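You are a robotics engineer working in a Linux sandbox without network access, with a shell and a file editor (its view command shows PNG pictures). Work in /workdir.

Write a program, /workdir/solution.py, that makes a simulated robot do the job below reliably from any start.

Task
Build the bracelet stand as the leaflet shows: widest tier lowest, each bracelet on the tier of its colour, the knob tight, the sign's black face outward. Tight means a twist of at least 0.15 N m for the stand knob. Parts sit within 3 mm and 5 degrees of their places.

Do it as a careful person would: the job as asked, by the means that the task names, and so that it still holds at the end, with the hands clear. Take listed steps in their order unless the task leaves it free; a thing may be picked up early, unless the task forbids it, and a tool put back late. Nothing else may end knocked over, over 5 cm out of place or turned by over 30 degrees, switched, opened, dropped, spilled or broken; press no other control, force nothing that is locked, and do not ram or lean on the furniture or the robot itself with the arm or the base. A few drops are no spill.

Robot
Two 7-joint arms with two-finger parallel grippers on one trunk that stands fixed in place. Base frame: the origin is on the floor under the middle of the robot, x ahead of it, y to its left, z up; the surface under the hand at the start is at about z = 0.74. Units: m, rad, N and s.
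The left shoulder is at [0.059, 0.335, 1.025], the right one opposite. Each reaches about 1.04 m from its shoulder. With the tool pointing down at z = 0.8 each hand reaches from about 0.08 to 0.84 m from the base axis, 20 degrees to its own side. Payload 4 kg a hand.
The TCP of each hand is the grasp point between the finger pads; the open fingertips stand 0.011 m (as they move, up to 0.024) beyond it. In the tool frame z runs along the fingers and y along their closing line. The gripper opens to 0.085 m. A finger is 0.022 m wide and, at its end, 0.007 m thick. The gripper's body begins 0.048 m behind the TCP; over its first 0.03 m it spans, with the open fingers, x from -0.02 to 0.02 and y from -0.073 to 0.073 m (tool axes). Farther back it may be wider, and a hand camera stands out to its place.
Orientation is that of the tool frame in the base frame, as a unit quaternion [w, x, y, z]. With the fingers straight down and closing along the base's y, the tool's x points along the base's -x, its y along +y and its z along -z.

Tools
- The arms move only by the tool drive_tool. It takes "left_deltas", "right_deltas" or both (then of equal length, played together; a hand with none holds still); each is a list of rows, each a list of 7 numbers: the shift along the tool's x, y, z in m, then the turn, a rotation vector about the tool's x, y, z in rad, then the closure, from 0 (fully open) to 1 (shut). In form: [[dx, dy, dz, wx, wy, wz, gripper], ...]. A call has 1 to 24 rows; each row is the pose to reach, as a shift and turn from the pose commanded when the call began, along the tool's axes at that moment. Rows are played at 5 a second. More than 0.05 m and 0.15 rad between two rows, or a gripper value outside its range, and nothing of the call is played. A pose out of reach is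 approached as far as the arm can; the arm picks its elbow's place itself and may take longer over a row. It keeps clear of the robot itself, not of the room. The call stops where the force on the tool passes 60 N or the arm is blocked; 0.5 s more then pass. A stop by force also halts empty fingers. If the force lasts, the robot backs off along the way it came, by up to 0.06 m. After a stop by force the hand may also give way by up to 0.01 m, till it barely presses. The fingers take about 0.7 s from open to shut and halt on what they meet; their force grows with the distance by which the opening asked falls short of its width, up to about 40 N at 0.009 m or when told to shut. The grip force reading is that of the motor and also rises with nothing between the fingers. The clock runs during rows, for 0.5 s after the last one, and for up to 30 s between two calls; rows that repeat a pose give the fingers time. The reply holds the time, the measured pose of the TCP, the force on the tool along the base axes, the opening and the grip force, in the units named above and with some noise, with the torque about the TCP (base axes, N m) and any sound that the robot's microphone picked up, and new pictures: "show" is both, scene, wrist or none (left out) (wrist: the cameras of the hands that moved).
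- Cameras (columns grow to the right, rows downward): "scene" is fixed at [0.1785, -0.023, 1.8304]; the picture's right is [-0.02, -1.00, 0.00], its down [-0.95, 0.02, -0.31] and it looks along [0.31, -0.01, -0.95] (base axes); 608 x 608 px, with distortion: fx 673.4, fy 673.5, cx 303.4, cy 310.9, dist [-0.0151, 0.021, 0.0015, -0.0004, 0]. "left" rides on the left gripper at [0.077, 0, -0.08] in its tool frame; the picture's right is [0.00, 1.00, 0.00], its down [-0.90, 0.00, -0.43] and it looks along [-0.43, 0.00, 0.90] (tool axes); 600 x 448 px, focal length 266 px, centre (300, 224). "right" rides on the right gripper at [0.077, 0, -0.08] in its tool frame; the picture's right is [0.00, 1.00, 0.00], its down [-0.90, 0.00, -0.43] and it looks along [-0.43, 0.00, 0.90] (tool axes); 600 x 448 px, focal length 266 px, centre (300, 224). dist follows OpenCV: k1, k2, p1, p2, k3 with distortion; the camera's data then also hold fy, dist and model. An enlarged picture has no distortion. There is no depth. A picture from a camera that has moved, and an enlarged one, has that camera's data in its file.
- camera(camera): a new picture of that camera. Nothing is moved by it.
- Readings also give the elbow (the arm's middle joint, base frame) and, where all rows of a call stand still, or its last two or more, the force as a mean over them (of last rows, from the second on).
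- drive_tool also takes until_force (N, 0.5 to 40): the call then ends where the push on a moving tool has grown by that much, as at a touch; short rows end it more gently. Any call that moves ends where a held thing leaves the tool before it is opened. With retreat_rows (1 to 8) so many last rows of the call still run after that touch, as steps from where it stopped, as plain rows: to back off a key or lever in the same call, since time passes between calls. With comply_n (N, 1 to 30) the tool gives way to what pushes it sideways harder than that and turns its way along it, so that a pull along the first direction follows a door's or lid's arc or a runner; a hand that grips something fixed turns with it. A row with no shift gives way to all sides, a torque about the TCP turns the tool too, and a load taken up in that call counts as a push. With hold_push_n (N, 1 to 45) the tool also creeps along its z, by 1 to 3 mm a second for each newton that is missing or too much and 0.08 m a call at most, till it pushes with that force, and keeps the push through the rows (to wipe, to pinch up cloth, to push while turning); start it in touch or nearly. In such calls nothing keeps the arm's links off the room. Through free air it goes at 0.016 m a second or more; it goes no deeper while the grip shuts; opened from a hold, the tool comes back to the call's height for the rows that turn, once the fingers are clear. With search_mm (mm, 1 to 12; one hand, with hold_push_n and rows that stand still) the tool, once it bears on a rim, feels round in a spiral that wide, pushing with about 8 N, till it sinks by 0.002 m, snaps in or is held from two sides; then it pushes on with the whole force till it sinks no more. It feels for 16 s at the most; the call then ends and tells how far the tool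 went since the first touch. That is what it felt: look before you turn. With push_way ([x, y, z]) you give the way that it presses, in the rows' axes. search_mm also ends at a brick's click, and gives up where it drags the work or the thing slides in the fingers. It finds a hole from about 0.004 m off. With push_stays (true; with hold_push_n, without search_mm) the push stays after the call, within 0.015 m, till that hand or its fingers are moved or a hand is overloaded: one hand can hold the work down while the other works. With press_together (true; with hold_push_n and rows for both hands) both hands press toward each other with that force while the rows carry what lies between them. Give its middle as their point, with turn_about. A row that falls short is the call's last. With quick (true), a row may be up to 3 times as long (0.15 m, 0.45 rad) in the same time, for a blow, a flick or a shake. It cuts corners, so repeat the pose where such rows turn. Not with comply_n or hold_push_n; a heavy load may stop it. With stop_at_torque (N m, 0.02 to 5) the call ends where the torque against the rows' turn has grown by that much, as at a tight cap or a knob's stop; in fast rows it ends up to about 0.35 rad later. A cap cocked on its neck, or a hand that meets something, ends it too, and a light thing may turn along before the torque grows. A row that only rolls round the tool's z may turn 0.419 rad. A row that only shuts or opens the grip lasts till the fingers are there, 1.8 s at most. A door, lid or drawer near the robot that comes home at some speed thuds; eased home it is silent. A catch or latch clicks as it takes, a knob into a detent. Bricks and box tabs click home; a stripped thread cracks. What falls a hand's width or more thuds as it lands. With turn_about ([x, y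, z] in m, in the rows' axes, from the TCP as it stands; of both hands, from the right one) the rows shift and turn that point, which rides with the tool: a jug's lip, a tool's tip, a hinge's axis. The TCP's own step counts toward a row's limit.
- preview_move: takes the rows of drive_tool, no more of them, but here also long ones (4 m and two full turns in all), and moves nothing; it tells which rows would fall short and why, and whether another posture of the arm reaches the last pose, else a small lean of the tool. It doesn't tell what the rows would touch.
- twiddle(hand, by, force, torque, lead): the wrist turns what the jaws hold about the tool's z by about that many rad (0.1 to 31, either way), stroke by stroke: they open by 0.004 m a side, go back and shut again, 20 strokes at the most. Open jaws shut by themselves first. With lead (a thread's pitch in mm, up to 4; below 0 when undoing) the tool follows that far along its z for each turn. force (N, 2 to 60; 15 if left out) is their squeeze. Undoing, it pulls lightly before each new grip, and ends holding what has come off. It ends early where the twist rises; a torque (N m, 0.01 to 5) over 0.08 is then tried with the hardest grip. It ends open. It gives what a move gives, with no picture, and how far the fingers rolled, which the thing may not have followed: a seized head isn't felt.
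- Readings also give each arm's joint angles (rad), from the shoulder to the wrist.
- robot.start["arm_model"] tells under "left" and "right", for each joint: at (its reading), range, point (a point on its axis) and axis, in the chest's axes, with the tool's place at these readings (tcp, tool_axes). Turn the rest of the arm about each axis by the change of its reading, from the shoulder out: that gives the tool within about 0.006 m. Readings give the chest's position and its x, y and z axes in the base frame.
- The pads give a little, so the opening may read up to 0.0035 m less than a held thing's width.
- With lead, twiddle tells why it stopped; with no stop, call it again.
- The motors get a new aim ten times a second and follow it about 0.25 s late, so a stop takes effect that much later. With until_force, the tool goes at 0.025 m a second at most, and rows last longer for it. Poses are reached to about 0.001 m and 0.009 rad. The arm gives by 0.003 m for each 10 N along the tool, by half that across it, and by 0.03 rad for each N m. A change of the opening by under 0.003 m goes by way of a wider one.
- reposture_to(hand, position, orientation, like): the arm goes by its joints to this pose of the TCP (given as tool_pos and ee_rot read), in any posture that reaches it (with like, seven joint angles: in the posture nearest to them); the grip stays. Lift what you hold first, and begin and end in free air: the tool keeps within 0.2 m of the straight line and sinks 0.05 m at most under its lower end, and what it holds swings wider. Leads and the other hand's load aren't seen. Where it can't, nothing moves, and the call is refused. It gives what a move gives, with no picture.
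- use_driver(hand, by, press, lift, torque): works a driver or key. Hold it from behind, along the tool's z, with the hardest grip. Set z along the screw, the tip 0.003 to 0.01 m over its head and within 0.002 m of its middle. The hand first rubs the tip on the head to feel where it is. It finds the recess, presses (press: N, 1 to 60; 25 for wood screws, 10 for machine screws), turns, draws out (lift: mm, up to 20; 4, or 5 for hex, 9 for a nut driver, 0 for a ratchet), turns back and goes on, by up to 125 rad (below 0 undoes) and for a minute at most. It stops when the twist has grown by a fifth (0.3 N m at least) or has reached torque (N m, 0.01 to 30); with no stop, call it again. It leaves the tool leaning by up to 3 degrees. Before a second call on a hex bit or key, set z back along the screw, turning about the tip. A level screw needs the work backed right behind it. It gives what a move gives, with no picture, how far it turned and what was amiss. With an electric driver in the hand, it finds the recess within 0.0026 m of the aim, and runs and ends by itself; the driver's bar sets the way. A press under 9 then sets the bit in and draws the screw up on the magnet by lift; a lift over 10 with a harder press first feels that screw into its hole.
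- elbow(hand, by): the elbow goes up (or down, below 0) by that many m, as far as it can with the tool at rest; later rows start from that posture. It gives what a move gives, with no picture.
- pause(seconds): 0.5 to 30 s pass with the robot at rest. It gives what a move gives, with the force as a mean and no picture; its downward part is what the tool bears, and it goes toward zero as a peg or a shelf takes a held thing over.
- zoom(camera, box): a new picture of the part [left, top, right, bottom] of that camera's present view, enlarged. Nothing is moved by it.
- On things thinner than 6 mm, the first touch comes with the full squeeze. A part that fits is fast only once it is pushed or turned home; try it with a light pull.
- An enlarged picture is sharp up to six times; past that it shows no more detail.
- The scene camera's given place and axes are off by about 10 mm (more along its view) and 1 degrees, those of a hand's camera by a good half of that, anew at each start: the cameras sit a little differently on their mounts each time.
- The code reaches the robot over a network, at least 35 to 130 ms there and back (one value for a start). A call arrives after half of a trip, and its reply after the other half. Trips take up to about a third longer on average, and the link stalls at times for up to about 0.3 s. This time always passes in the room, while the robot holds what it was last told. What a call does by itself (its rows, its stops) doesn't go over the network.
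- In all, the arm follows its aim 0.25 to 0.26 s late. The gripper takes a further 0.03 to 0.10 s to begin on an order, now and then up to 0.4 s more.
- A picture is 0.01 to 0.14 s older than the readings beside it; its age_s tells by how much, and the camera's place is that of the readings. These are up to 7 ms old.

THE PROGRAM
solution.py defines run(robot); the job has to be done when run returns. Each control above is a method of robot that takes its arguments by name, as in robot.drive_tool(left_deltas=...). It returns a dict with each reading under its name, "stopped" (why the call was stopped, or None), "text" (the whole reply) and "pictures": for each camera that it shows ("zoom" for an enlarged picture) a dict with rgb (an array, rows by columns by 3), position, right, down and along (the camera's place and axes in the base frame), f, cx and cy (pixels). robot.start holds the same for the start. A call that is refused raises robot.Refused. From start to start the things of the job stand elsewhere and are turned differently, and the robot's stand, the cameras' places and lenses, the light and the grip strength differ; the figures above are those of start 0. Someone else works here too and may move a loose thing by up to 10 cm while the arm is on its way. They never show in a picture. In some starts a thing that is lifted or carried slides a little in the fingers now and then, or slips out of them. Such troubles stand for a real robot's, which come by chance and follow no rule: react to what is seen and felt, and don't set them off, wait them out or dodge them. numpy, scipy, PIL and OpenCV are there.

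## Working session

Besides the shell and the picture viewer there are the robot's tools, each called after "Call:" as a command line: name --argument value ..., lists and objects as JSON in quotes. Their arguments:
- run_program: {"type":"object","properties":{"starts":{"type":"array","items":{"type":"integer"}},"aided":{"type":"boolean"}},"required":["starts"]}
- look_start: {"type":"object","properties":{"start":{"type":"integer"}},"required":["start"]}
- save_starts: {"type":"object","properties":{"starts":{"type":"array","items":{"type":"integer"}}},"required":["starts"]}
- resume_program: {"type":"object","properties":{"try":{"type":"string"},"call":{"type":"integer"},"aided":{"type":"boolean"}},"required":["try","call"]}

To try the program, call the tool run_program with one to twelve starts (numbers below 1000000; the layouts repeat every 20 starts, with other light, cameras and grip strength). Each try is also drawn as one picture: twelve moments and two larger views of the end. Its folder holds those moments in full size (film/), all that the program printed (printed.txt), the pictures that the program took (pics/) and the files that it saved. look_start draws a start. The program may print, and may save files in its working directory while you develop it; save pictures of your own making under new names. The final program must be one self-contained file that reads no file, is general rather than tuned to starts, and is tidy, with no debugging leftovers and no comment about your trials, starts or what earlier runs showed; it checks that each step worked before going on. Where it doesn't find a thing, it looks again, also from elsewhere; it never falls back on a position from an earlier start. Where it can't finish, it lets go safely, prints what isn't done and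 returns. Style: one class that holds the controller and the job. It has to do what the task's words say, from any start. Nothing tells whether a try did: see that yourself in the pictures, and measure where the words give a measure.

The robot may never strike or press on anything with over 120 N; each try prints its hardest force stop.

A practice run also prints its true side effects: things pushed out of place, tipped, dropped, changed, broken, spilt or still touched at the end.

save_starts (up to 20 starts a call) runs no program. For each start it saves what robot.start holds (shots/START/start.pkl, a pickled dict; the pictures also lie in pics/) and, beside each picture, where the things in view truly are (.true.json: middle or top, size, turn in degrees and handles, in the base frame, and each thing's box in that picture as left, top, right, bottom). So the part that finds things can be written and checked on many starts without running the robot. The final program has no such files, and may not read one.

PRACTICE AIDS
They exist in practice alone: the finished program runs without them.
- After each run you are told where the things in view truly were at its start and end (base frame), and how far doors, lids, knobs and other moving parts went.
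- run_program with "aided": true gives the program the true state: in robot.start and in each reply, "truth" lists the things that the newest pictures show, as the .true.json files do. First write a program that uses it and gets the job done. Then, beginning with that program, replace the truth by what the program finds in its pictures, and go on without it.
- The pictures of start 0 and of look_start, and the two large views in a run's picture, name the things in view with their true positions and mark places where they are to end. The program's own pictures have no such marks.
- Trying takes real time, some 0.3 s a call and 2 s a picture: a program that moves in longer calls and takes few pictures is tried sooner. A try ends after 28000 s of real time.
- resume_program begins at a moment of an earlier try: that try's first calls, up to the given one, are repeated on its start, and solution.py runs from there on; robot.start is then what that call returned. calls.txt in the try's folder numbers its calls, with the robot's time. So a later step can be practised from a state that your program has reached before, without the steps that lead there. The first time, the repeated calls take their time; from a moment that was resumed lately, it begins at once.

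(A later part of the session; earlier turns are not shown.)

```bash
cd /workdir && ls && wc -l src/*.py
```

```text
exp
pics
runs
shots
solution.py
src
src_before_peck
start0
tools
   97 src/10_geometry.py
   99 src/20_shapes.py
  137 src/30_parts.py
  321 src/40_vision.py
  204 src/50_plan.py
  598 src/60_job.py
  118 src/90_dev.py
 1574 total
```

```bash
cd /workdir && cat tools/build.sh tools/ed.py tools/summ.sh && cat src/1*.py src/2*.py
```

```text
#!/bin/bash
# build.sh [dev]
cd /workdir
python3 - "$1" "$2" <<'P'
import sys,glob
files=sorted(glob.glob('src/[1-7]*.py'))
text='\n\n\n'.join(open(f).read().strip('\n') for f in files)+'\n'
if sys.argv[1]=='dev': text+=open('src/90_dev.py').read()
if sys.argv[2]: text+=open(sys.argv[2]).read()
compile(text,'solution.py','exec'); open('solution.py','w').write(text); print(len(text.split('\n')),'lines')
P
def sub(f,a,b):
    f='/workdir/src/'+{'G':'10_geometry','S':'20_shapes','T':'30_parts','V':'40_vision','P':'50_plan','J':'60_job','D':'90_dev'}[f]+'.py'
    s=open(f).read(); assert s.count(a)==1,(f,a,s.count(a)); open(f,'w').write(s.replace(a,b))
#!/bin/bash
# summ.sh RUN : errors and odd replies
for d in /workdir/runs/$1*; do echo "--- $(basename $d) $(grep 'end cpu' $d/dev.txt | cut -c1-60)"; grep -E '!!|REFUSED|says|== .* False' $d/dev.txt | grep -v -E 'fingers rolled.*strokes: [0-9]+$|first touch|torque asked' | cut -c1-${2:-170}; done
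"""Builds the bracelet stand: five tiers with their bracelets, top disc, knob and sign.

Parts are found in the scene camera's picture, measured with the hand cameras by fitting
their edges, and moved along paths planned on a height map of the table. Lengths are in
metres and poses are 4 x 4 matrices in the base frame, unless a name or comment says mm.
"""
from contextlib import suppress
from types import SimpleNamespace as Record

import cv2
import numpy as np
from scipy.ndimage import gaussian_filter1d, grey_closing, uniform_filter1d
from scipy.optimize import least_squares
from scipy.spatial.transform import Rotation

MM = 0.001
DEG = np.pi / 180
UP = np.array([0.0, 0.0, 1.0])
HANDS = ("left", "right")


# ---------------------------------------------------------------- poses

def turn(vector):
    return Rotation.from_rotvec(vector).as_matrix()


def turn_vector(rotation):
    return Rotation.from_matrix(rotation).as_rotvec()


def pose(position=(0, 0, 0), rotation=np.eye(3)):
    matrix = np.eye(4)
    matrix[:3, :3], matrix[:3, 3] = rotation, position
    return matrix


def upright(position, yaw):
    return pose(position, turn(UP * yaw))


def inverse(frame):
    return np.linalg.inv(frame)


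def place(frame, points):
    return np.asarray(points) @ frame[:3, :3].T + frame[:3, 3]


def shifted(frame, shift):
    return pose(frame[:3, 3] + shift, frame[:3, :3])


def nudged(frame, step):
    """The frame after a shift and a turn along its own axes."""
    return frame @ pose(step[:3], turn(step[3:]))


def difference(first, second):
    """The shift and turn from the first frame to the second, along the first's axes."""
    between = inverse(first) @ second
    return np.r_[between[:3, 3], turn_vector(between[:3, :3])]


def apart(first, second):
    return np.linalg.norm(first[:3, 3] - second[:3, 3])


def yaw_of(frame):
    return np.arctan2(frame[1, 0] - frame[0, 1], frame[0, 0] + frame[1, 1])


def lean_of(frame):
    return np.arccos(np.clip(frame[2, 2], -1, 1))


def wrapped(angle, period=2 * np.pi):
    return (angle + period / 2) % period - period / 2


def ramp(value, low, high):
    """Rises from 0 at low to 1 at high."""
    return np.clip((value - low) / (high - low), 0, 1)


POINTING_DOWN = np.diag([-1.0, 1.0, -1.0])


def attitude(yaw, tilt=0.0):
    """A tool pointing down, tilted about its closing line away from its camera, then yawed."""
    return turn(UP * yaw) @ turn([0, -tilt, 0]) @ POINTING_DOWN


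def tool_yaw(tool):
    return yaw_of(tool[:3, :3] @ POINTING_DOWN)


# ---------------------------------------------------------------- shapes (given in mm)

def ring(inner, outer, bottom, top, material=None):
    return Record(low=np.array([-outer, -outer, bottom]) * MM, high=np.array([outer, outer, top]) * MM,
                  radii=(inner * MM if inner else -1.0, outer * MM), material=material)


def box(xs, ys, zs, material=None):
    low, high = np.sort(np.array([xs, ys, zs], float) * MM).T
    return Record(low=low, high=high, radii=None, material=material)


def inside(solids, points, grown=0.0):
    result = np.zeros(points.shape[:-1], bool)
    radius = np.hypot(points[..., 0], points[..., 1])
    for solid in solids:
        within = ((points > solid.low - grown) & (points < solid.high + grown)).all(-1)
        if solid.radii:
            within &= (radius > solid.radii[0] - grown) & (radius < solid.radii[1] + grown)
        result |= within
    return result


def skin(solid, spacing):
    """Points that cover a solid's surface."""
    axes = [np.linspace(a, b, int(np.ceil((b - a) / spacing)) + 1) for a, b in zip(solid.low, solid.high)]
    points = np.stack(np.meshgrid(*axes), -1).reshape(-1, 3)
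    return points[inside([solid], points, 0.2 * MM) & ~inside([solid], points, -spacing)]


def cloud(solids, spacing):
    return np.vstack([skin(solid, spacing) for solid in solids])


def coloured_dots(solids):
    """Surface points, each with the index of its material."""
    materials = list(dict.fromkeys(solid.material for solid in solids))
    skins = [skin(solid, 1.4 * MM) for solid in solids]
    labels = [np.full(len(points), materials.index(solid.material)) for solid, points in zip(solids, skins)]
    return Record(points=np.vstack(skins), labels=np.concatenate(labels), materials=materials)


def masked(dots, points):
    """The dots, with points of no particular look that may cover them."""
    return Record(points=np.vstack([dots.points, points]), materials=dots.materials,
                  labels=np.r_[dots.labels, np.full(len(points), len(dots.materials))])


def edge(points, tangents, contrast, outline, weight):
    """Points along an edge, running anticlockwise round the face whose rim it is.

    contrast is the way the picture's channels change outward across it (none: any way).
    An outline edge counts only where it is part of the silhouette.
    """
    count = len(points)
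    return Record(points=points * MM, tangents=tangents, contrast=np.tile(contrast, (count, 1)),
                  outline=np.full(count, outline), weight=np.full(count, float(weight)))


# Channels: logarithms of red, green and blue, and the texture that marks braided cord.
ANY = np.zeros(4)
BRIGHTER = np.array([0.4, 0.4, 0.4, 0.0])
SMOOTHER = np.array([0.0, 0.0, 0.0, -1.0])


def colour_step(inner, outer):
    step = np.log(outer) - np.log(inner)
    step -= step.mean()
    return np.r_[step / np.linalg.norm(step), 0] / min(np.linalg.norm(step) * 1.5, 1)


def circle(radius, height, contrast=ANY, outline=False, weight=1):
    angle = np.linspace(0, 2 * np.pi, int(np.clip(radius * 4, 32, 140)), endpoint=False)
    cos, sin = np.cos(angle), np.sin(angle)
    return edge(np.c_[radius * cos, radius * sin, height + 0 * cos], np.c_[-sin, cos, 0 * cos],
                contrast, outline, weight)


def line(start, end, contrast=ANY, outline=False, weight=1):
    start, end = np.array(start, float), np.array(end, float)
    length = np.linalg.norm(end - start)
    along = np.linspace(0.12, 0.88, int(np.clip(length / 1.5, 10, 40)))
    return edge(start + np.outer(along, end - start), np.tile((end - start) / length, (len(along), 1)),
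                contrast, outline, weight)


def polygon(corners, *kind, **named):
    return [line(corners[i - 1], corners[i], *kind, **named) for i in range(len(corners))]


def rectangle(xs, ys, z, *kind, **named):
    corners = [(xs[0], ys[0], z), (xs[1], ys[0], z), (xs[1], ys[1], z), (xs[0], ys[1], z)]
    return polygon(corners, *kind, **named)


def joined(edges):
    return Record(**{key: np.concatenate([getattr(e, key) for e in edges]) for key in vars(edges[0])})
```

```bash
cd /workdir && cat src/30*.py src/40*.py
```

```text
# ---------------------------------------------------------------- the parts
# A part's frame has its origin under its axis, z up and x toward the back of the stand.

TIER_COLOURS = ("purple", "teal", "yellow", "pink", "white")      # widest first
BASE_TOP, TIER_PITCH, FELT, DISC_HEIGHT = 24.0, 33.0, 9.2, 18.0   # mm
STUD_TOP, SLOT_X, SLOT_DEPTH, PEG = 62.0, -83.0, 12.0, (-8, 8)    # mm
SIGN_LENGTH, HOLDER_DEPTH = 70.0, 10.0                            # mm
LABEL_WIDTH = 22 * MM
# Colours as multiples of the table's.
SHADES = {"purple": (0.56, 0.42, 0.9), "teal": (0.3, 0.74, 0.82), "yellow": (1.2, 1.08, 0.4),
          "pink": (1.25, 0.68, 1.0), "white": (1.2, 1.24, 1.3), "wood": (1.2, 1.08, 0.84),
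          "brass": (0.95, 0.76, 0.28), "table": (1.0, 1.0, 1.0)}


def make_part(name, kind, solids, edges, seat=(0, 0, 0), repeats=1, dots=None, least_share=0.5, **sizes):
    """seat: its place on the base. repeats: how many turns about its axis fit that place. dots: what it looks like,
    if not like its solids. least_share: of its edges, that a picture must show. sizes: its width between the fingers, the lowest
    height of their tips (floor), and how far over its seat it first meets the stand (entry).
    """
    return Record(name=name, kind=kind, solids=solids, edges=joined(edges), seat=pose(np.array(seat) * MM),
                  repeats=repeats, cloud=cloud(solids, 3 * MM), least_share=least_share,
                  dots=dots or coloured_dots(solids), pose=None, mounted=False,
                  **{key: value * MM for key, value in sizes.items()})


def make_base():
    xs, ys, slot = (-100, 62), (-62, 62), ((SLOT_X - 3, SLOT_X + 3), (-35.6, 35.6))
    solids = [box(xs, ys, (0, BASE_TOP), "walnut"), box(PEG, PEG, (BASE_TOP, 33.5), "walnut"),
              box(*slot, (BASE_TOP - 1, BASE_TOP + 0.1), "slot")]
    edges = (rectangle(xs, ys, BASE_TOP - 0.2, BRIGHTER, outline=True) + rectangle(xs, ys, BASE_TOP - 0.2, weight=0.3)
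             + rectangle(*slot, BASE_TOP, BRIGHTER) + rectangle(PEG, PEG, 33.4, weight=0.5))
    return make_part("base", "base", solids, edges)


def make_tier(level):
    colour, felt, hub = TIER_COLOURS[level], 51.8 - 2.95 * level, 24.3 - 1.6 * level
    to_wood = colour_step(SHADES[colour], SHADES["wood"])
    solids = [ring(0, felt + 1.5, 0, FELT - 0.2, "wood"), ring(0, felt, 4, FELT, colour),
              ring(0, hub, 4, TIER_PITCH, "wood")]
    edges = [circle(felt, FELT, to_wood), circle(hub, FELT, -to_wood), circle(hub - 0.5, 32.6, weight=0.5)]
    if colour == TIER_COLOURS[-1]:
        solids.append(ring(0, 4, 30, STUD_TOP))
        edges.append(circle(3, STUD_TOP, weight=0.5))
    else:
        solids.append(ring(0, 10, 30, 42.4, "wood"))
    return make_part(f"{colour} tier", "tier", solids, edges, (0, 0, BASE_TOP + level * TIER_PITCH), 4,
                     width=2 * hub, floor=FELT + 3, entry=9.5)


def make_bracelet(level):
    colour, middle = TIER_COLOURS[level], 36.2 - 1.6 * level
    inner, outer, cord = middle - 4.6, middle + 4.5, f"{colour} cord"
    solids = [ring(inner, outer, 3, 16.5, cord), box((middle, outer + 8), (-6, 6), (4, 15), cord)]
    edges = [circle(radius, height, contrast, outline=True) for height in (4, 15.5)
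             for radius, contrast in ((outer, SMOOTHER), (inner, -SMOOTHER))]
    over_hub = (STUD_TOP if colour == TIER_COLOURS[-1] else 42.4) - FELT
    return make_part(f"{colour} bracelet", "bracelet", solids, edges, (0, 0, BASE_TOP + level * TIER_PITCH + FELT),
                     dots=coloured_dots(solids[:1]), width=2 * outer, floor=3, entry=over_hub)


def make_disc():
    solids = [ring(0, 40, 0, 6, "walnut"), ring(0, 17, 0, DISC_HEIGHT, "walnut")]
    edges = [circle(40, 6, BRIGHTER, outline=True), circle(40, 0, BRIGHTER, outline=True, weight=0.5),
             circle(17, DISC_HEIGHT, weight=0.5), circle(4.5, DISC_HEIGHT, BRIGHTER, weight=2)]
    return make_part("top disc", "disc", solids, edges, (0, 0, BASE_TOP + 5 * TIER_PITCH), 24,
                     least_share=0.3, width=34, floor=8, entry=STUD_TOP - TIER_PITCH)


def make_knob():
    to_table = colour_step(SHADES["brass"], SHADES["table"])
    solids = [ring(0, 9.5, 0, 7, "brass"), ring(0, 13.75, 6, 17.8, "brass"), ring(0, 9, 17, 20, "brass")]
    edges = [circle(radius, height, to_table, outline=True) for radius, height in ((13.75, 6), (13.75, 17.8), (9.5, 0))]
    return make_part("knob", "knob", solids, edges, (0, 0, BASE_TOP + 5 * TIER_PITCH + DISC_HEIGHT), 24,
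                     width=27.5, floor=5, entry=STUD_TOP - TIER_PITCH - DISC_HEIGHT)


def sign_solids(foot):
    return [box((-2.3, 2.5), (-35, 35), (foot, foot + 52), "wood"),
            box((-2.6, -2.0), (-34.5, 34.5), (foot, foot + 51.5), "black")]


def make_sign():
    face = polygon([(-2.5, 34.6, 0), (-2.5, -34.6, 0), (-2.5, -34.6, 51.6), (-2.5, 34.6, 51.6)], BRIGHTER)
    edges = face + rectangle((-2.3, 2.3), (-34.8, 34.8), 51.7)
    return make_part("sign", "sign", sign_solids(0), edges, (SLOT_X, 0, BASE_TOP - SLOT_DEPTH),
                     least_share=0.3, width=5, entry=SLOT_DEPTH)


SIGN_IN_HOLDER = pose((0, 0, 4 * MM))


def make_holder():
    solids = [box((-16, 16), (-48, 48), (0, 14), "wood")]
    return make_part("sign holder", "holder", solids, rectangle((-15.8, 15.8), (-47.8, 47.8), 13.7),
                     dots=coloured_dots(solids + sign_solids(4)))


def make_leaflet():
    """The sheet leans back from the middle of its lower edge."""
    solids = [box((z / 2 - 4, z / 2 + 8), (-216, 216), (z, z + 12)) for z in range(0, 265, 12)]
    y, z = np.mgrid[-210:210:1.2, 0:265:0.9].reshape(2, -1)
    dots = Record(points=np.c_[z / 2, y, z] * MM, labels=np.zeros(len(y), int), materials=["paper"])
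    return make_part("leaflet", "leaflet", solids, [line((0, 210, 0), (0, -210, 0))], dots=dots)


# ---------------------------------------------------------------- the hand (tool frame)

FULL_OPENING = 0.0855
CAMERA_PLACE, CAMERA_AXIS = np.array([0.077, 0, -0.08]), np.array([-0.431, 0, 0.902])


def fingertip(opening):
    """How far the fingertips stand beyond the TCP; their links swing forward as they shut."""
    return np.sqrt(0.0572 ** 2 - (opening / 2 - 0.005) ** 2) - 0.0322


def finger_solids(opening):
    half, tip = opening / 2 / MM, fingertip(opening) / MM
    solids = [box((-20, 20), (-63 - 0.3 * half, 63 + 0.3 * half), (-98, -47))]
    for side in (-1, 1):
        solids += [box((-11, 11), (side * half, side * (half + 7.5)), (tip - 38, tip)),
                   box((-11, 11), (side * half, side * (half + 13)), (tip - 38, tip - 7)),
                   box((-18, 18), (side * (half - 8), side * (half + 33)), (tip - 60, tip - 36)),
                   box((-14, 14), (side * half, side * min(half + 50, 76)), (tip - 72, tip - 52))]
    return solids


# The palm, wrist, camera with its stalk, vision module and connector.
PALM_CLOUD = cloud([ring(0, 38, -260, -97), ring(0, 60, -360, -260), box((64, 99), (-14, 14), (-111, -78)),
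                    box((35, 70), (-6, 6), (-122, -98)), box((0, 79), (-46, 46), (-166, -134)),
                    box((-56, -30), (-18, 18), (-118, -79))], 9 * MM)


def hand_cloud(opening):
    return np.vstack([PALM_CLOUD, cloud(finger_solids(opening), 8 * MM)])


# ---------------------------------------------------------------- pictures

def picture_frame(picture):
    """The camera's pose as the picture gives it."""
    axes = np.array([picture["right"], picture["down"], picture["along"]]).T
    return pose(picture["position"], Rotation.from_matrix(axes).as_matrix())


def make_view(picture, camera, covers=()):
    """covers: (solids, pose) of the things known to stand in this view."""
    return Record(rgb=np.asarray(picture["rgb"], np.float32) + 1, camera=camera, covers=list(covers), channels={},
                  focal=np.array([picture["f"], picture.get("fy", picture["f"])]),
                  centre=np.array([picture["cx"], picture["cy"]]) - 0.5, dist=picture.get("dist"))


def changed(record, **fields):
    return Record(**{**vars(record), **fields})


def project(view, points):
    """Pixel columns and rows; points behind the camera land far outside the picture."""
    local = (points - view.camera[:3, 3]) @ view.camera[:3, :3]
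    flat = np.clip(local[..., :2] / np.maximum(local[..., 2:], 1e-4), -3, 3)
    if view.dist is not None:
        k1, k2, p1, p2, k3 = view.dist
        x, y = flat[..., 0], flat[..., 1]
        r2 = np.minimum(x * x + y * y, 1)
        gain = 1 + r2 * (k1 + r2 * (k2 + r2 * k3))
        flat = np.stack([x * gain + 2 * p1 * x * y + p2 * (r2 + 2 * x * x),
                         y * gain + 2 * p2 * x * y + p1 * (r2 + 2 * y * y)], -1)
    return flat * view.focal + view.centre


def sample(image, pixels):
    return cv2.remap(image, np.float32(pixels), None, cv2.INTER_LINEAR, borderMode=cv2.BORDER_REPLICATE)


def in_picture(view, pixels, border=2):
    return ((pixels > border) & (pixels < np.array(view.rgb.shape[1::-1]) - 1 - border)).all(-1)


def pixels_per_metre(view, point):
    return view.focal[0] / max((point - view.camera[:3, 3]) @ view.camera[:3, 2], 0.03)


def table_colour(view, table_z):
    """The median of the greyish pixels on the work area, or of the whole picture if that is out of sight."""
    spots = np.mgrid[0.25:0.75:0.005, -0.42:0.4:0.005, table_z:table_z + 1].reshape(3, -1).T
    pixels = project(view, spots)
    column, row = pixels[in_picture(view, pixels)].astype(int).T
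    colours = view.rgb[row, column]
    colours = colours[(colours.min(1) > 0.72 * colours.max(1)) & (colours.max(1) > 0.5 * np.median(view.rgb))]
    return np.median(colours if len(colours) > 200 else view.rgb.reshape(-1, 3), 0)


def covered_pixels(view, covers):
    """Marks the pixels that show these things."""
    mask = np.zeros(view.rgb.shape[:2], np.uint8)
    for solids, frame in covers:
        for solid in solids:
            hollow = solid.radii and solid.radii[0] > 0
            size = max(solid.high - solid.low)
            pixels = project(view, place(frame, skin(solid, size / 14))).astype(np.int32)
            if hollow:
                for pixel in pixels.tolist():
                    cv2.circle(mask, pixel, int(size / 20 * pixels_per_metre(view, frame[:3, 3])), 1, -1)
            else:
                cv2.fillConvexPoly(mask, cv2.convexHull(pixels), 1)
    return mask


def texture(logs, scale):
    """Fine contrast in the direction that has least, so that lone edges don't count; scale is in pixels a millimetre."""
    fine = cv2.GaussianBlur(logs, (0, 0), max(0.3 * scale, 0.6))
    across, down = (cv2.Sobel(fine, -1, *order) * max(scale, 2) / 8 for order in ((1, 0), (0, 1)))
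    a, b, c = (cv2.GaussianBlur(product, (0, 0), max(0.8 * scale, 1.1))
               for product in (across * across, across * down, down * down))
    return np.sqrt(np.maximum((a + c) / 2 - np.hypot((a - c) / 2, b), 0))


# ---------------------------------------------------------------- finding a part

CELL = 2 * MM


def top_view(view, centre, reach, table_z):
    """The picture laid on the level plane through centre: what its cells look like, and which are in sight."""
    steps = np.arange(-round(reach / CELL), round(reach / CELL) + 1) * CELL
    points = centre + np.stack([*np.meshgrid(steps, steps, indexing="ij"), np.zeros((len(steps),) * 2)], -1)
    pixels = project(view, points)
    scale = pixels_per_metre(view, centre)
    rgb = view.rgb / np.float32(table_colour(view, table_z))
    rough = texture(np.log(rgb.mean(-1) + 0.08), scale * MM)
    colours, rough = (sample(cv2.GaussianBlur(image, (0, 0), 0.35 * CELL * scale), pixels) for image in (rgb, rough))
    top = Record(view=view, points=points, pixels=pixels, seen=np.float32(in_picture(view, pixels)))
    hide(top, view.covers)
    top.maps = material_maps(colours, rough, top.seen > 0)
    return top


def hide(top, covers):
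    top.seen *= sample(covered_pixels(top.view, covers), top.pixels) == 0


def material_maps(rgb, rough, seen):
    """For each material, how much each cell looks like it (0 to 1)."""
    hue, saturation, value = cv2.split(cv2.cvtColor(rgb, cv2.COLOR_RGB2HSV))
    grey = ramp(saturation, 0.2, 0.12)
    plain = np.where(seen & (saturation < 0.14) & (value > 0.45), value, 1.0)
    lit = value / (cv2.medianBlur(np.uint8(np.clip(plain, 0, 2) * 127), 71) / np.float32(127))

    def tint(middle, width, least):
        off = 180 - np.abs(np.abs(hue - middle) - 180)
        return ramp(off, width + 6, width) * ramp(saturation, least - 0.08, least + 0.04)

    dark = ramp(lit, 0.9, 0.76) * ramp(lit, 0.12, 0.2) * ramp(saturation, 0.62, 0.52)
    maps = {"purple": tint(258, 22, 0.25), "teal": tint(189, 14, 0.3), "yellow": tint(50, 9, 0.46),
            "pink": tint(326, 20, 0.22), "white": grey * ramp(lit, 1.04, 1.14), "brass": tint(43, 12, 0.48),
            "wood": tint(38, 16, 0.15) * ramp(saturation, 0.56, 0.46) * ramp(lit, 0.55, 0.7),
            "walnut": dark * np.maximum(tint(15, 20, 0.1), 0.6 * ramp(saturation, 0.3, 0.2)),
            "black": ramp(lit, 0.6, 0.45), "paper": grey * ramp(value, 1.08, 1.2),
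            "clutter": np.maximum(ramp(saturation, 0.4, 0.5), ramp(value, 0.4, 0.3)),
            "slot": ramp(value / cv2.blur(value, (11, 11)), 0.9, 0.72)}
    maps.update({f"{colour} cord": maps[colour] for colour in TIER_COLOURS})
    maps["white cord"] = grey * ramp(rough, 0.02, 0.06) * ramp(lit, 0.45, 0.6)
    return {name: np.float32(values) for name, values in maps.items()}


def stencil(top, dots, frame):
    """The cells that each material of a part covers in a top view, and a band of cells round them."""
    eye, level = top.view.camera[:3, 3], top.points[0, 0, 2]
    points = place(frame, dots.points)
    flat = eye[:2] + (points[:, :2] - eye[:2]) * (eye[2] - level) / (eye[2] - points[:, 2:]) - frame[:2, 3]
    half = int(np.abs(flat).max() / CELL) + 6
    order = np.argsort(points[:, 2])
    row, column = (np.round(flat[order] / CELL).astype(int) + half).T
    image = np.full((2 * half + 1,) * 2, -1)
    image[row, column] = dots.labels[order]
    regions = {name: image == i for i, name in enumerate(dots.materials) if name and (image == i).sum() > 25}
    body = np.uint8(image >= 0)
    return regions, cv2.dilate(body, np.ones((9, 9))) > cv2.dilate(body, np.ones((3, 3)))


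def match_shape(top, dots, frames, reach, nearness=0.0):
    """The best match of a shape slid by up to reach from any of these poses: (score from 0 to 1, pose)."""
    distance = np.linalg.norm(top.points[..., :2] - frames[0][:2, 3], axis=-1)
    rows, columns = np.nonzero(distance <= reach)
    best = (0.0, frames[0])
    if not len(rows):
        return best
    first, last = np.array([rows.min(), columns.min()]), np.array([rows.max(), columns.max()]) + 1
    window = np.s_[first[0]:last[0], first[1]:last[1]]

    def total(image, kernel):
        end = last + len(kernel) - 1
        padded = np.pad(image * top.seen, len(kernel) // 2)[first[0]:end[0], first[1]:end[1]]
        return cv2.matchTemplate(padded, np.float32(kernel), cv2.TM_CCORR)

    for frame in frames:
        regions, around = stencil(top, dots, frame)
        main, *others = sorted(regions, key=lambda name: -regions[name].sum())
        body = regions[main] / regions[main].sum()
        score = total(top.maps[main], body - around / around.sum()) / np.maximum(total(np.float32(1), body), 0.6)
        for name in others:
            score *= 0.3 + 0.7 * ramp(total(top.maps[name], regions[name] / regions[name].sum()), 0, 0.6)
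        score *= (distance[window] <= reach) / (1 + nearness * distance[window])
        cell = np.unravel_index(np.argmax(score), score.shape)
        if score[cell] > best[0]:
            best = (float(score[cell]), pose(np.r_[top.points[window][cell][:2], frame[2, 3]], frame[:3, :3]))
    return best


def turned(frame, degrees):
    return [frame @ upright((0, 0, 0), angle * DEG) for angle in degrees]


def find(top, part, expected, reach, nearness=0.0):
    """Where a part stands within reach of the expected pose: (score, pose). A round one keeps its turn."""
    coarse, fine = {"base": (range(0, 360, 30), range(-186, 180, 6)), "holder": (range(0, 180, 30), range(0, 360, 6)),
                    "leaflet": ((-12, 0, 12), range(-10, 11, 2))}.get(part.kind, ((0,), (0,)))
    rough = match_shape(top, part.dots, turned(expected, coarse), reach, nearness)[1]
    return match_shape(top, part.dots, turned(rough, fine), 0.06 if len(fine) > 1 else 0.025)


# ---------------------------------------------------------------- measuring a part

def channels(view, point):
    """The channels in which edges are sought, for things as far away as point."""
    scale = round(pixels_per_metre(view, point) * MM * 2) / 2
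    if scale not in view.channels:
        logs = np.log(view.rgb + 12)
        rough = ramp(texture(logs.mean(-1), scale), 0.02, 0.08)
        view.channels[scale] = np.dstack([cv2.GaussianBlur(logs, (0, 0), 0.7), np.float32(rough)])
    return view.channels[scale]


def visible(view, solids, points, frame, outline=False, grown=-0.45 * MM):
    """Which points of a part can be seen; outline points also need the part not to lie behind them."""
    ray = place(inverse(frame), view.camera[:3, 3]) - points
    length = np.linalg.norm(ray, axis=1, keepdims=True)

    def along(steps):
        return points[:, None] + (ray / length)[:, None] * steps[..., None]

    steps = np.geomspace(0.7 * MM, 0.09, 45)[None]
    clear = ~inside(solids, along(steps), grown).any(1) & ~(outline & inside(solids, along(-steps), grown).any(1))
    far = place(frame, along(length * np.linspace(0.015, 0.9, 80)))
    for cover, cover_frame in view.covers:
        clear &= ~inside(cover, place(inverse(cover_frame), far), 1.5 * MM).any(1)
    return clear & in_picture(view, project(view, place(frame, points)), 4)


def match_edges(view, part, frame, shown, reach):
    """Pairs the shown edge points with the strongest fitting edge within reach of each."""
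    edges, scale = part.edges, pixels_per_metre(view, frame[:3, 3])
    span = max(round(reach * scale), 2)
    offsets = np.arange(-span - 0.5, span + 0.6, 0.5)
    pixels = project(view, place(frame, edges.points))
    tangent = project(view, place(frame, edges.points + edges.tangents * 0.1 * MM)) - pixels
    normal = tangent[:, ::-1] * [-1, 1] / np.maximum(np.linalg.norm(tangent, axis=1, keepdims=True), 1e-9)
    spots = pixels[:, None] + normal[:, None] * offsets[None, :, None]
    image, stride = channels(view, frame[:3, 3]), max(scale * MM, 1) if part.kind == "bracelet" else 1
    step = sample(image, spots + stride * normal[:, None]) - sample(image, spots - stride * normal[:, None])
    contrast = np.where(edges.contrast.any(1)[:, None], np.einsum("nkc,nc->nk", step, edges.contrast),
                        np.linalg.norm(step[..., :3], axis=-1))
    inner = contrast[:, 1:-1]
    peaks = inner * (inner >= contrast[:, :-2]) * (inner >= contrast[:, 2:])
    best = np.argmax(np.minimum(peaks, 0.4) * (1 - 0.5 * np.abs(offsets[1:-1]) / span), 1)
    rows = np.arange(len(best))
    before, peak, after = (contrast[rows, best + k] for k in range(3))
    offset = offsets[best + 1] + 0.25 * np.clip((before - after) / np.minimum(before - 2 * peak + after, -1e-6), -2, 2)
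    used = shown & (peaks[rows, best] > (0.2 if part.kind == "bracelet" else 0.04))
    return Record(points=edges.points[used], pixels=(pixels + normal * offset[:, None])[used], normal=normal[used],
                  weight=(edges.weight * ramp(peak, 0.02, 0.12))[used], scale=scale)


def fit(view, part, start, freedom, reach, pivot=None):
    """The pose at which a part's edges best meet the picture's: (pose, share of edges met).

    freedom: how far it may be from start, along and about the axes of pivot (or its own).
    reach: how far the first search for edges goes.
    """
    tolerance = (1.8 if part.kind == "bracelet" else 0.35) * MM
    pivot = start if pivot is None else pivot
    local, freedom, step = inverse(pivot) @ start, np.maximum(freedom, 1e-6), np.zeros(6)

    def errors(trial):
        pixels = project(view, place(nudged(pivot, trial) @ local, match.points))
        return ((pixels - match.pixels) * match.normal).sum(1) / match.scale

    for span in np.geomspace(reach, 2 * tolerance, 4):
        frame = nudged(pivot, step) @ local
        shown = visible(view, part.solids, part.edges.points, frame, part.edges.outline)
        match = match_edges(view, part, frame, shown, span)
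        if len(match.points) < 15:
            return start, 0.0
        spread = max(span / 2, tolerance)
        for _ in range(6):
            off = errors(step)
            slope = np.array([errors(step + d) - off for d in np.eye(6) * 1e-6]).T * 1e6
            weight = match.weight / (1 + (off / spread) ** 2) ** 2 / (4 * spread) ** 2
            step -= np.linalg.solve((slope.T * weight) @ slope + np.diag(freedom ** -2.0),
                                    slope.T @ (weight * off) + step / freedom ** 2)
    met = np.abs(errors(step)) < tolerance + 0.5 / match.scale
    possible = max(part.edges.weight[shown].sum(), 0.15 * part.edges.weight.sum())
    return nudged(pivot, step) @ local, match.weight[met].sum() / possible


def label_turn(view, tier, frame):
    """How far a tier is turned from frame, by the four labels on its rim; None if none shows."""
    radius, angles = tier.solids[0].radii[1] + 0.5 * MM, np.arange(0, 360, 0.25) * DEG
    outward = np.c_[np.cos(angles), np.sin(angles), 0 * angles]
    rim = outward * radius + UP * np.linspace(2, 7, 11)[:, None, None] * MM
    strip = sample(np.log(view.rgb.mean(-1)), project(view, place(frame, rim)))
    ray = place(inverse(frame), view.camera[:3, 3]) - rim[0]
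    facing = ramp((ray * outward).sum(1) / np.linalg.norm(ray, axis=1), 0.1, 0.35)
    facing *= visible(view, [], rim[0], frame)
    letter = int(5 * MM / radius / angles[1]) | 1
    ink = uniform_filter1d(grey_closing(strip, (1, letter), mode="wrap") - strip, 2, axis=0).max(0)
    ink = grey_closing(ink, letter, mode="wrap")
    strongest = (ink * facing).max()
    evidence = (facing * (ramp(ink / max(strongest, 1e-6), 0.2, 0.5) - 0.5)).reshape(4, -1).sum(0)
    scores = uniform_filter1d(evidence, int(LABEL_WIDTH / radius / angles[1]) | 1, mode="wrap")
    if strongest < 0.15 or scores.max() < 0.12:
        return None
    return wrapped(angles[np.argmax(scores)], np.pi / 2)


def knot_turn(view, bracelet, frame, most=np.pi):
    """How far a bracelet is turned from frame, by its knot; None if that doesn't show."""
    loop, knot = bracelet.solids
    angles = np.arange(0, 360, 2) * DEG
    radii, heights = np.mgrid[loop.high[0] + 3 * MM:knot.high[0]:2 * MM, 5 * MM:15 * MM:4 * MM].reshape(2, -1, 1)
    points = np.stack([radii * np.cos(angles), radii * np.sin(angles), heights + 0 * angles], -1)
    shown = visible(view, [loop], points.reshape(-1, 3), frame, True, 1.5 * MM).reshape(-1, len(angles))
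    rough = sample(channels(view, frame[:3, 3]), project(view, place(frame, points)))[..., 3]
    scores = gaussian_filter1d((rough * shown).sum(0) / np.maximum(shown.sum(0), 2), 3, mode="wrap")
    scores *= np.abs(wrapped(angles)) <= most
    return wrapped(angles[np.argmax(scores)]) if scores.max() > 0.3 else None


def adjust_camera(sightings, spots, loose, spread):
    """The correction of a camera's pose, and the spots, that best explain where its pictures show them.

    sightings: (view, index of a spot, its pixel). loose: how far the spots may be off along the table
    and how far the table's height. spread: how far the camera may be off (m, rad). Also gives each error in pixels.
    """
    def unpack(values):
        return values[:6], spots + np.c_[values[7:].reshape(-1, 2), np.full(len(spots), values[6])]

    def errors(values):
        step, moved = unpack(values)
        return np.array([project(changed(view, camera=nudged(view.camera, step)), moved[index]) - pixel
                         for view, index, pixel in sightings])

    sizes = np.r_[np.repeat(spread, 3), loose[1], np.full(2 * len(spots), loose[0])]
    values = least_squares(lambda trial: np.r_[errors(trial).ravel() / 0.25, trial / sizes], 0 * sizes,
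                           x_scale=sizes, loss="soft_l1").x
    return (*unpack(values), np.linalg.norm(errors(values), axis=1))
```

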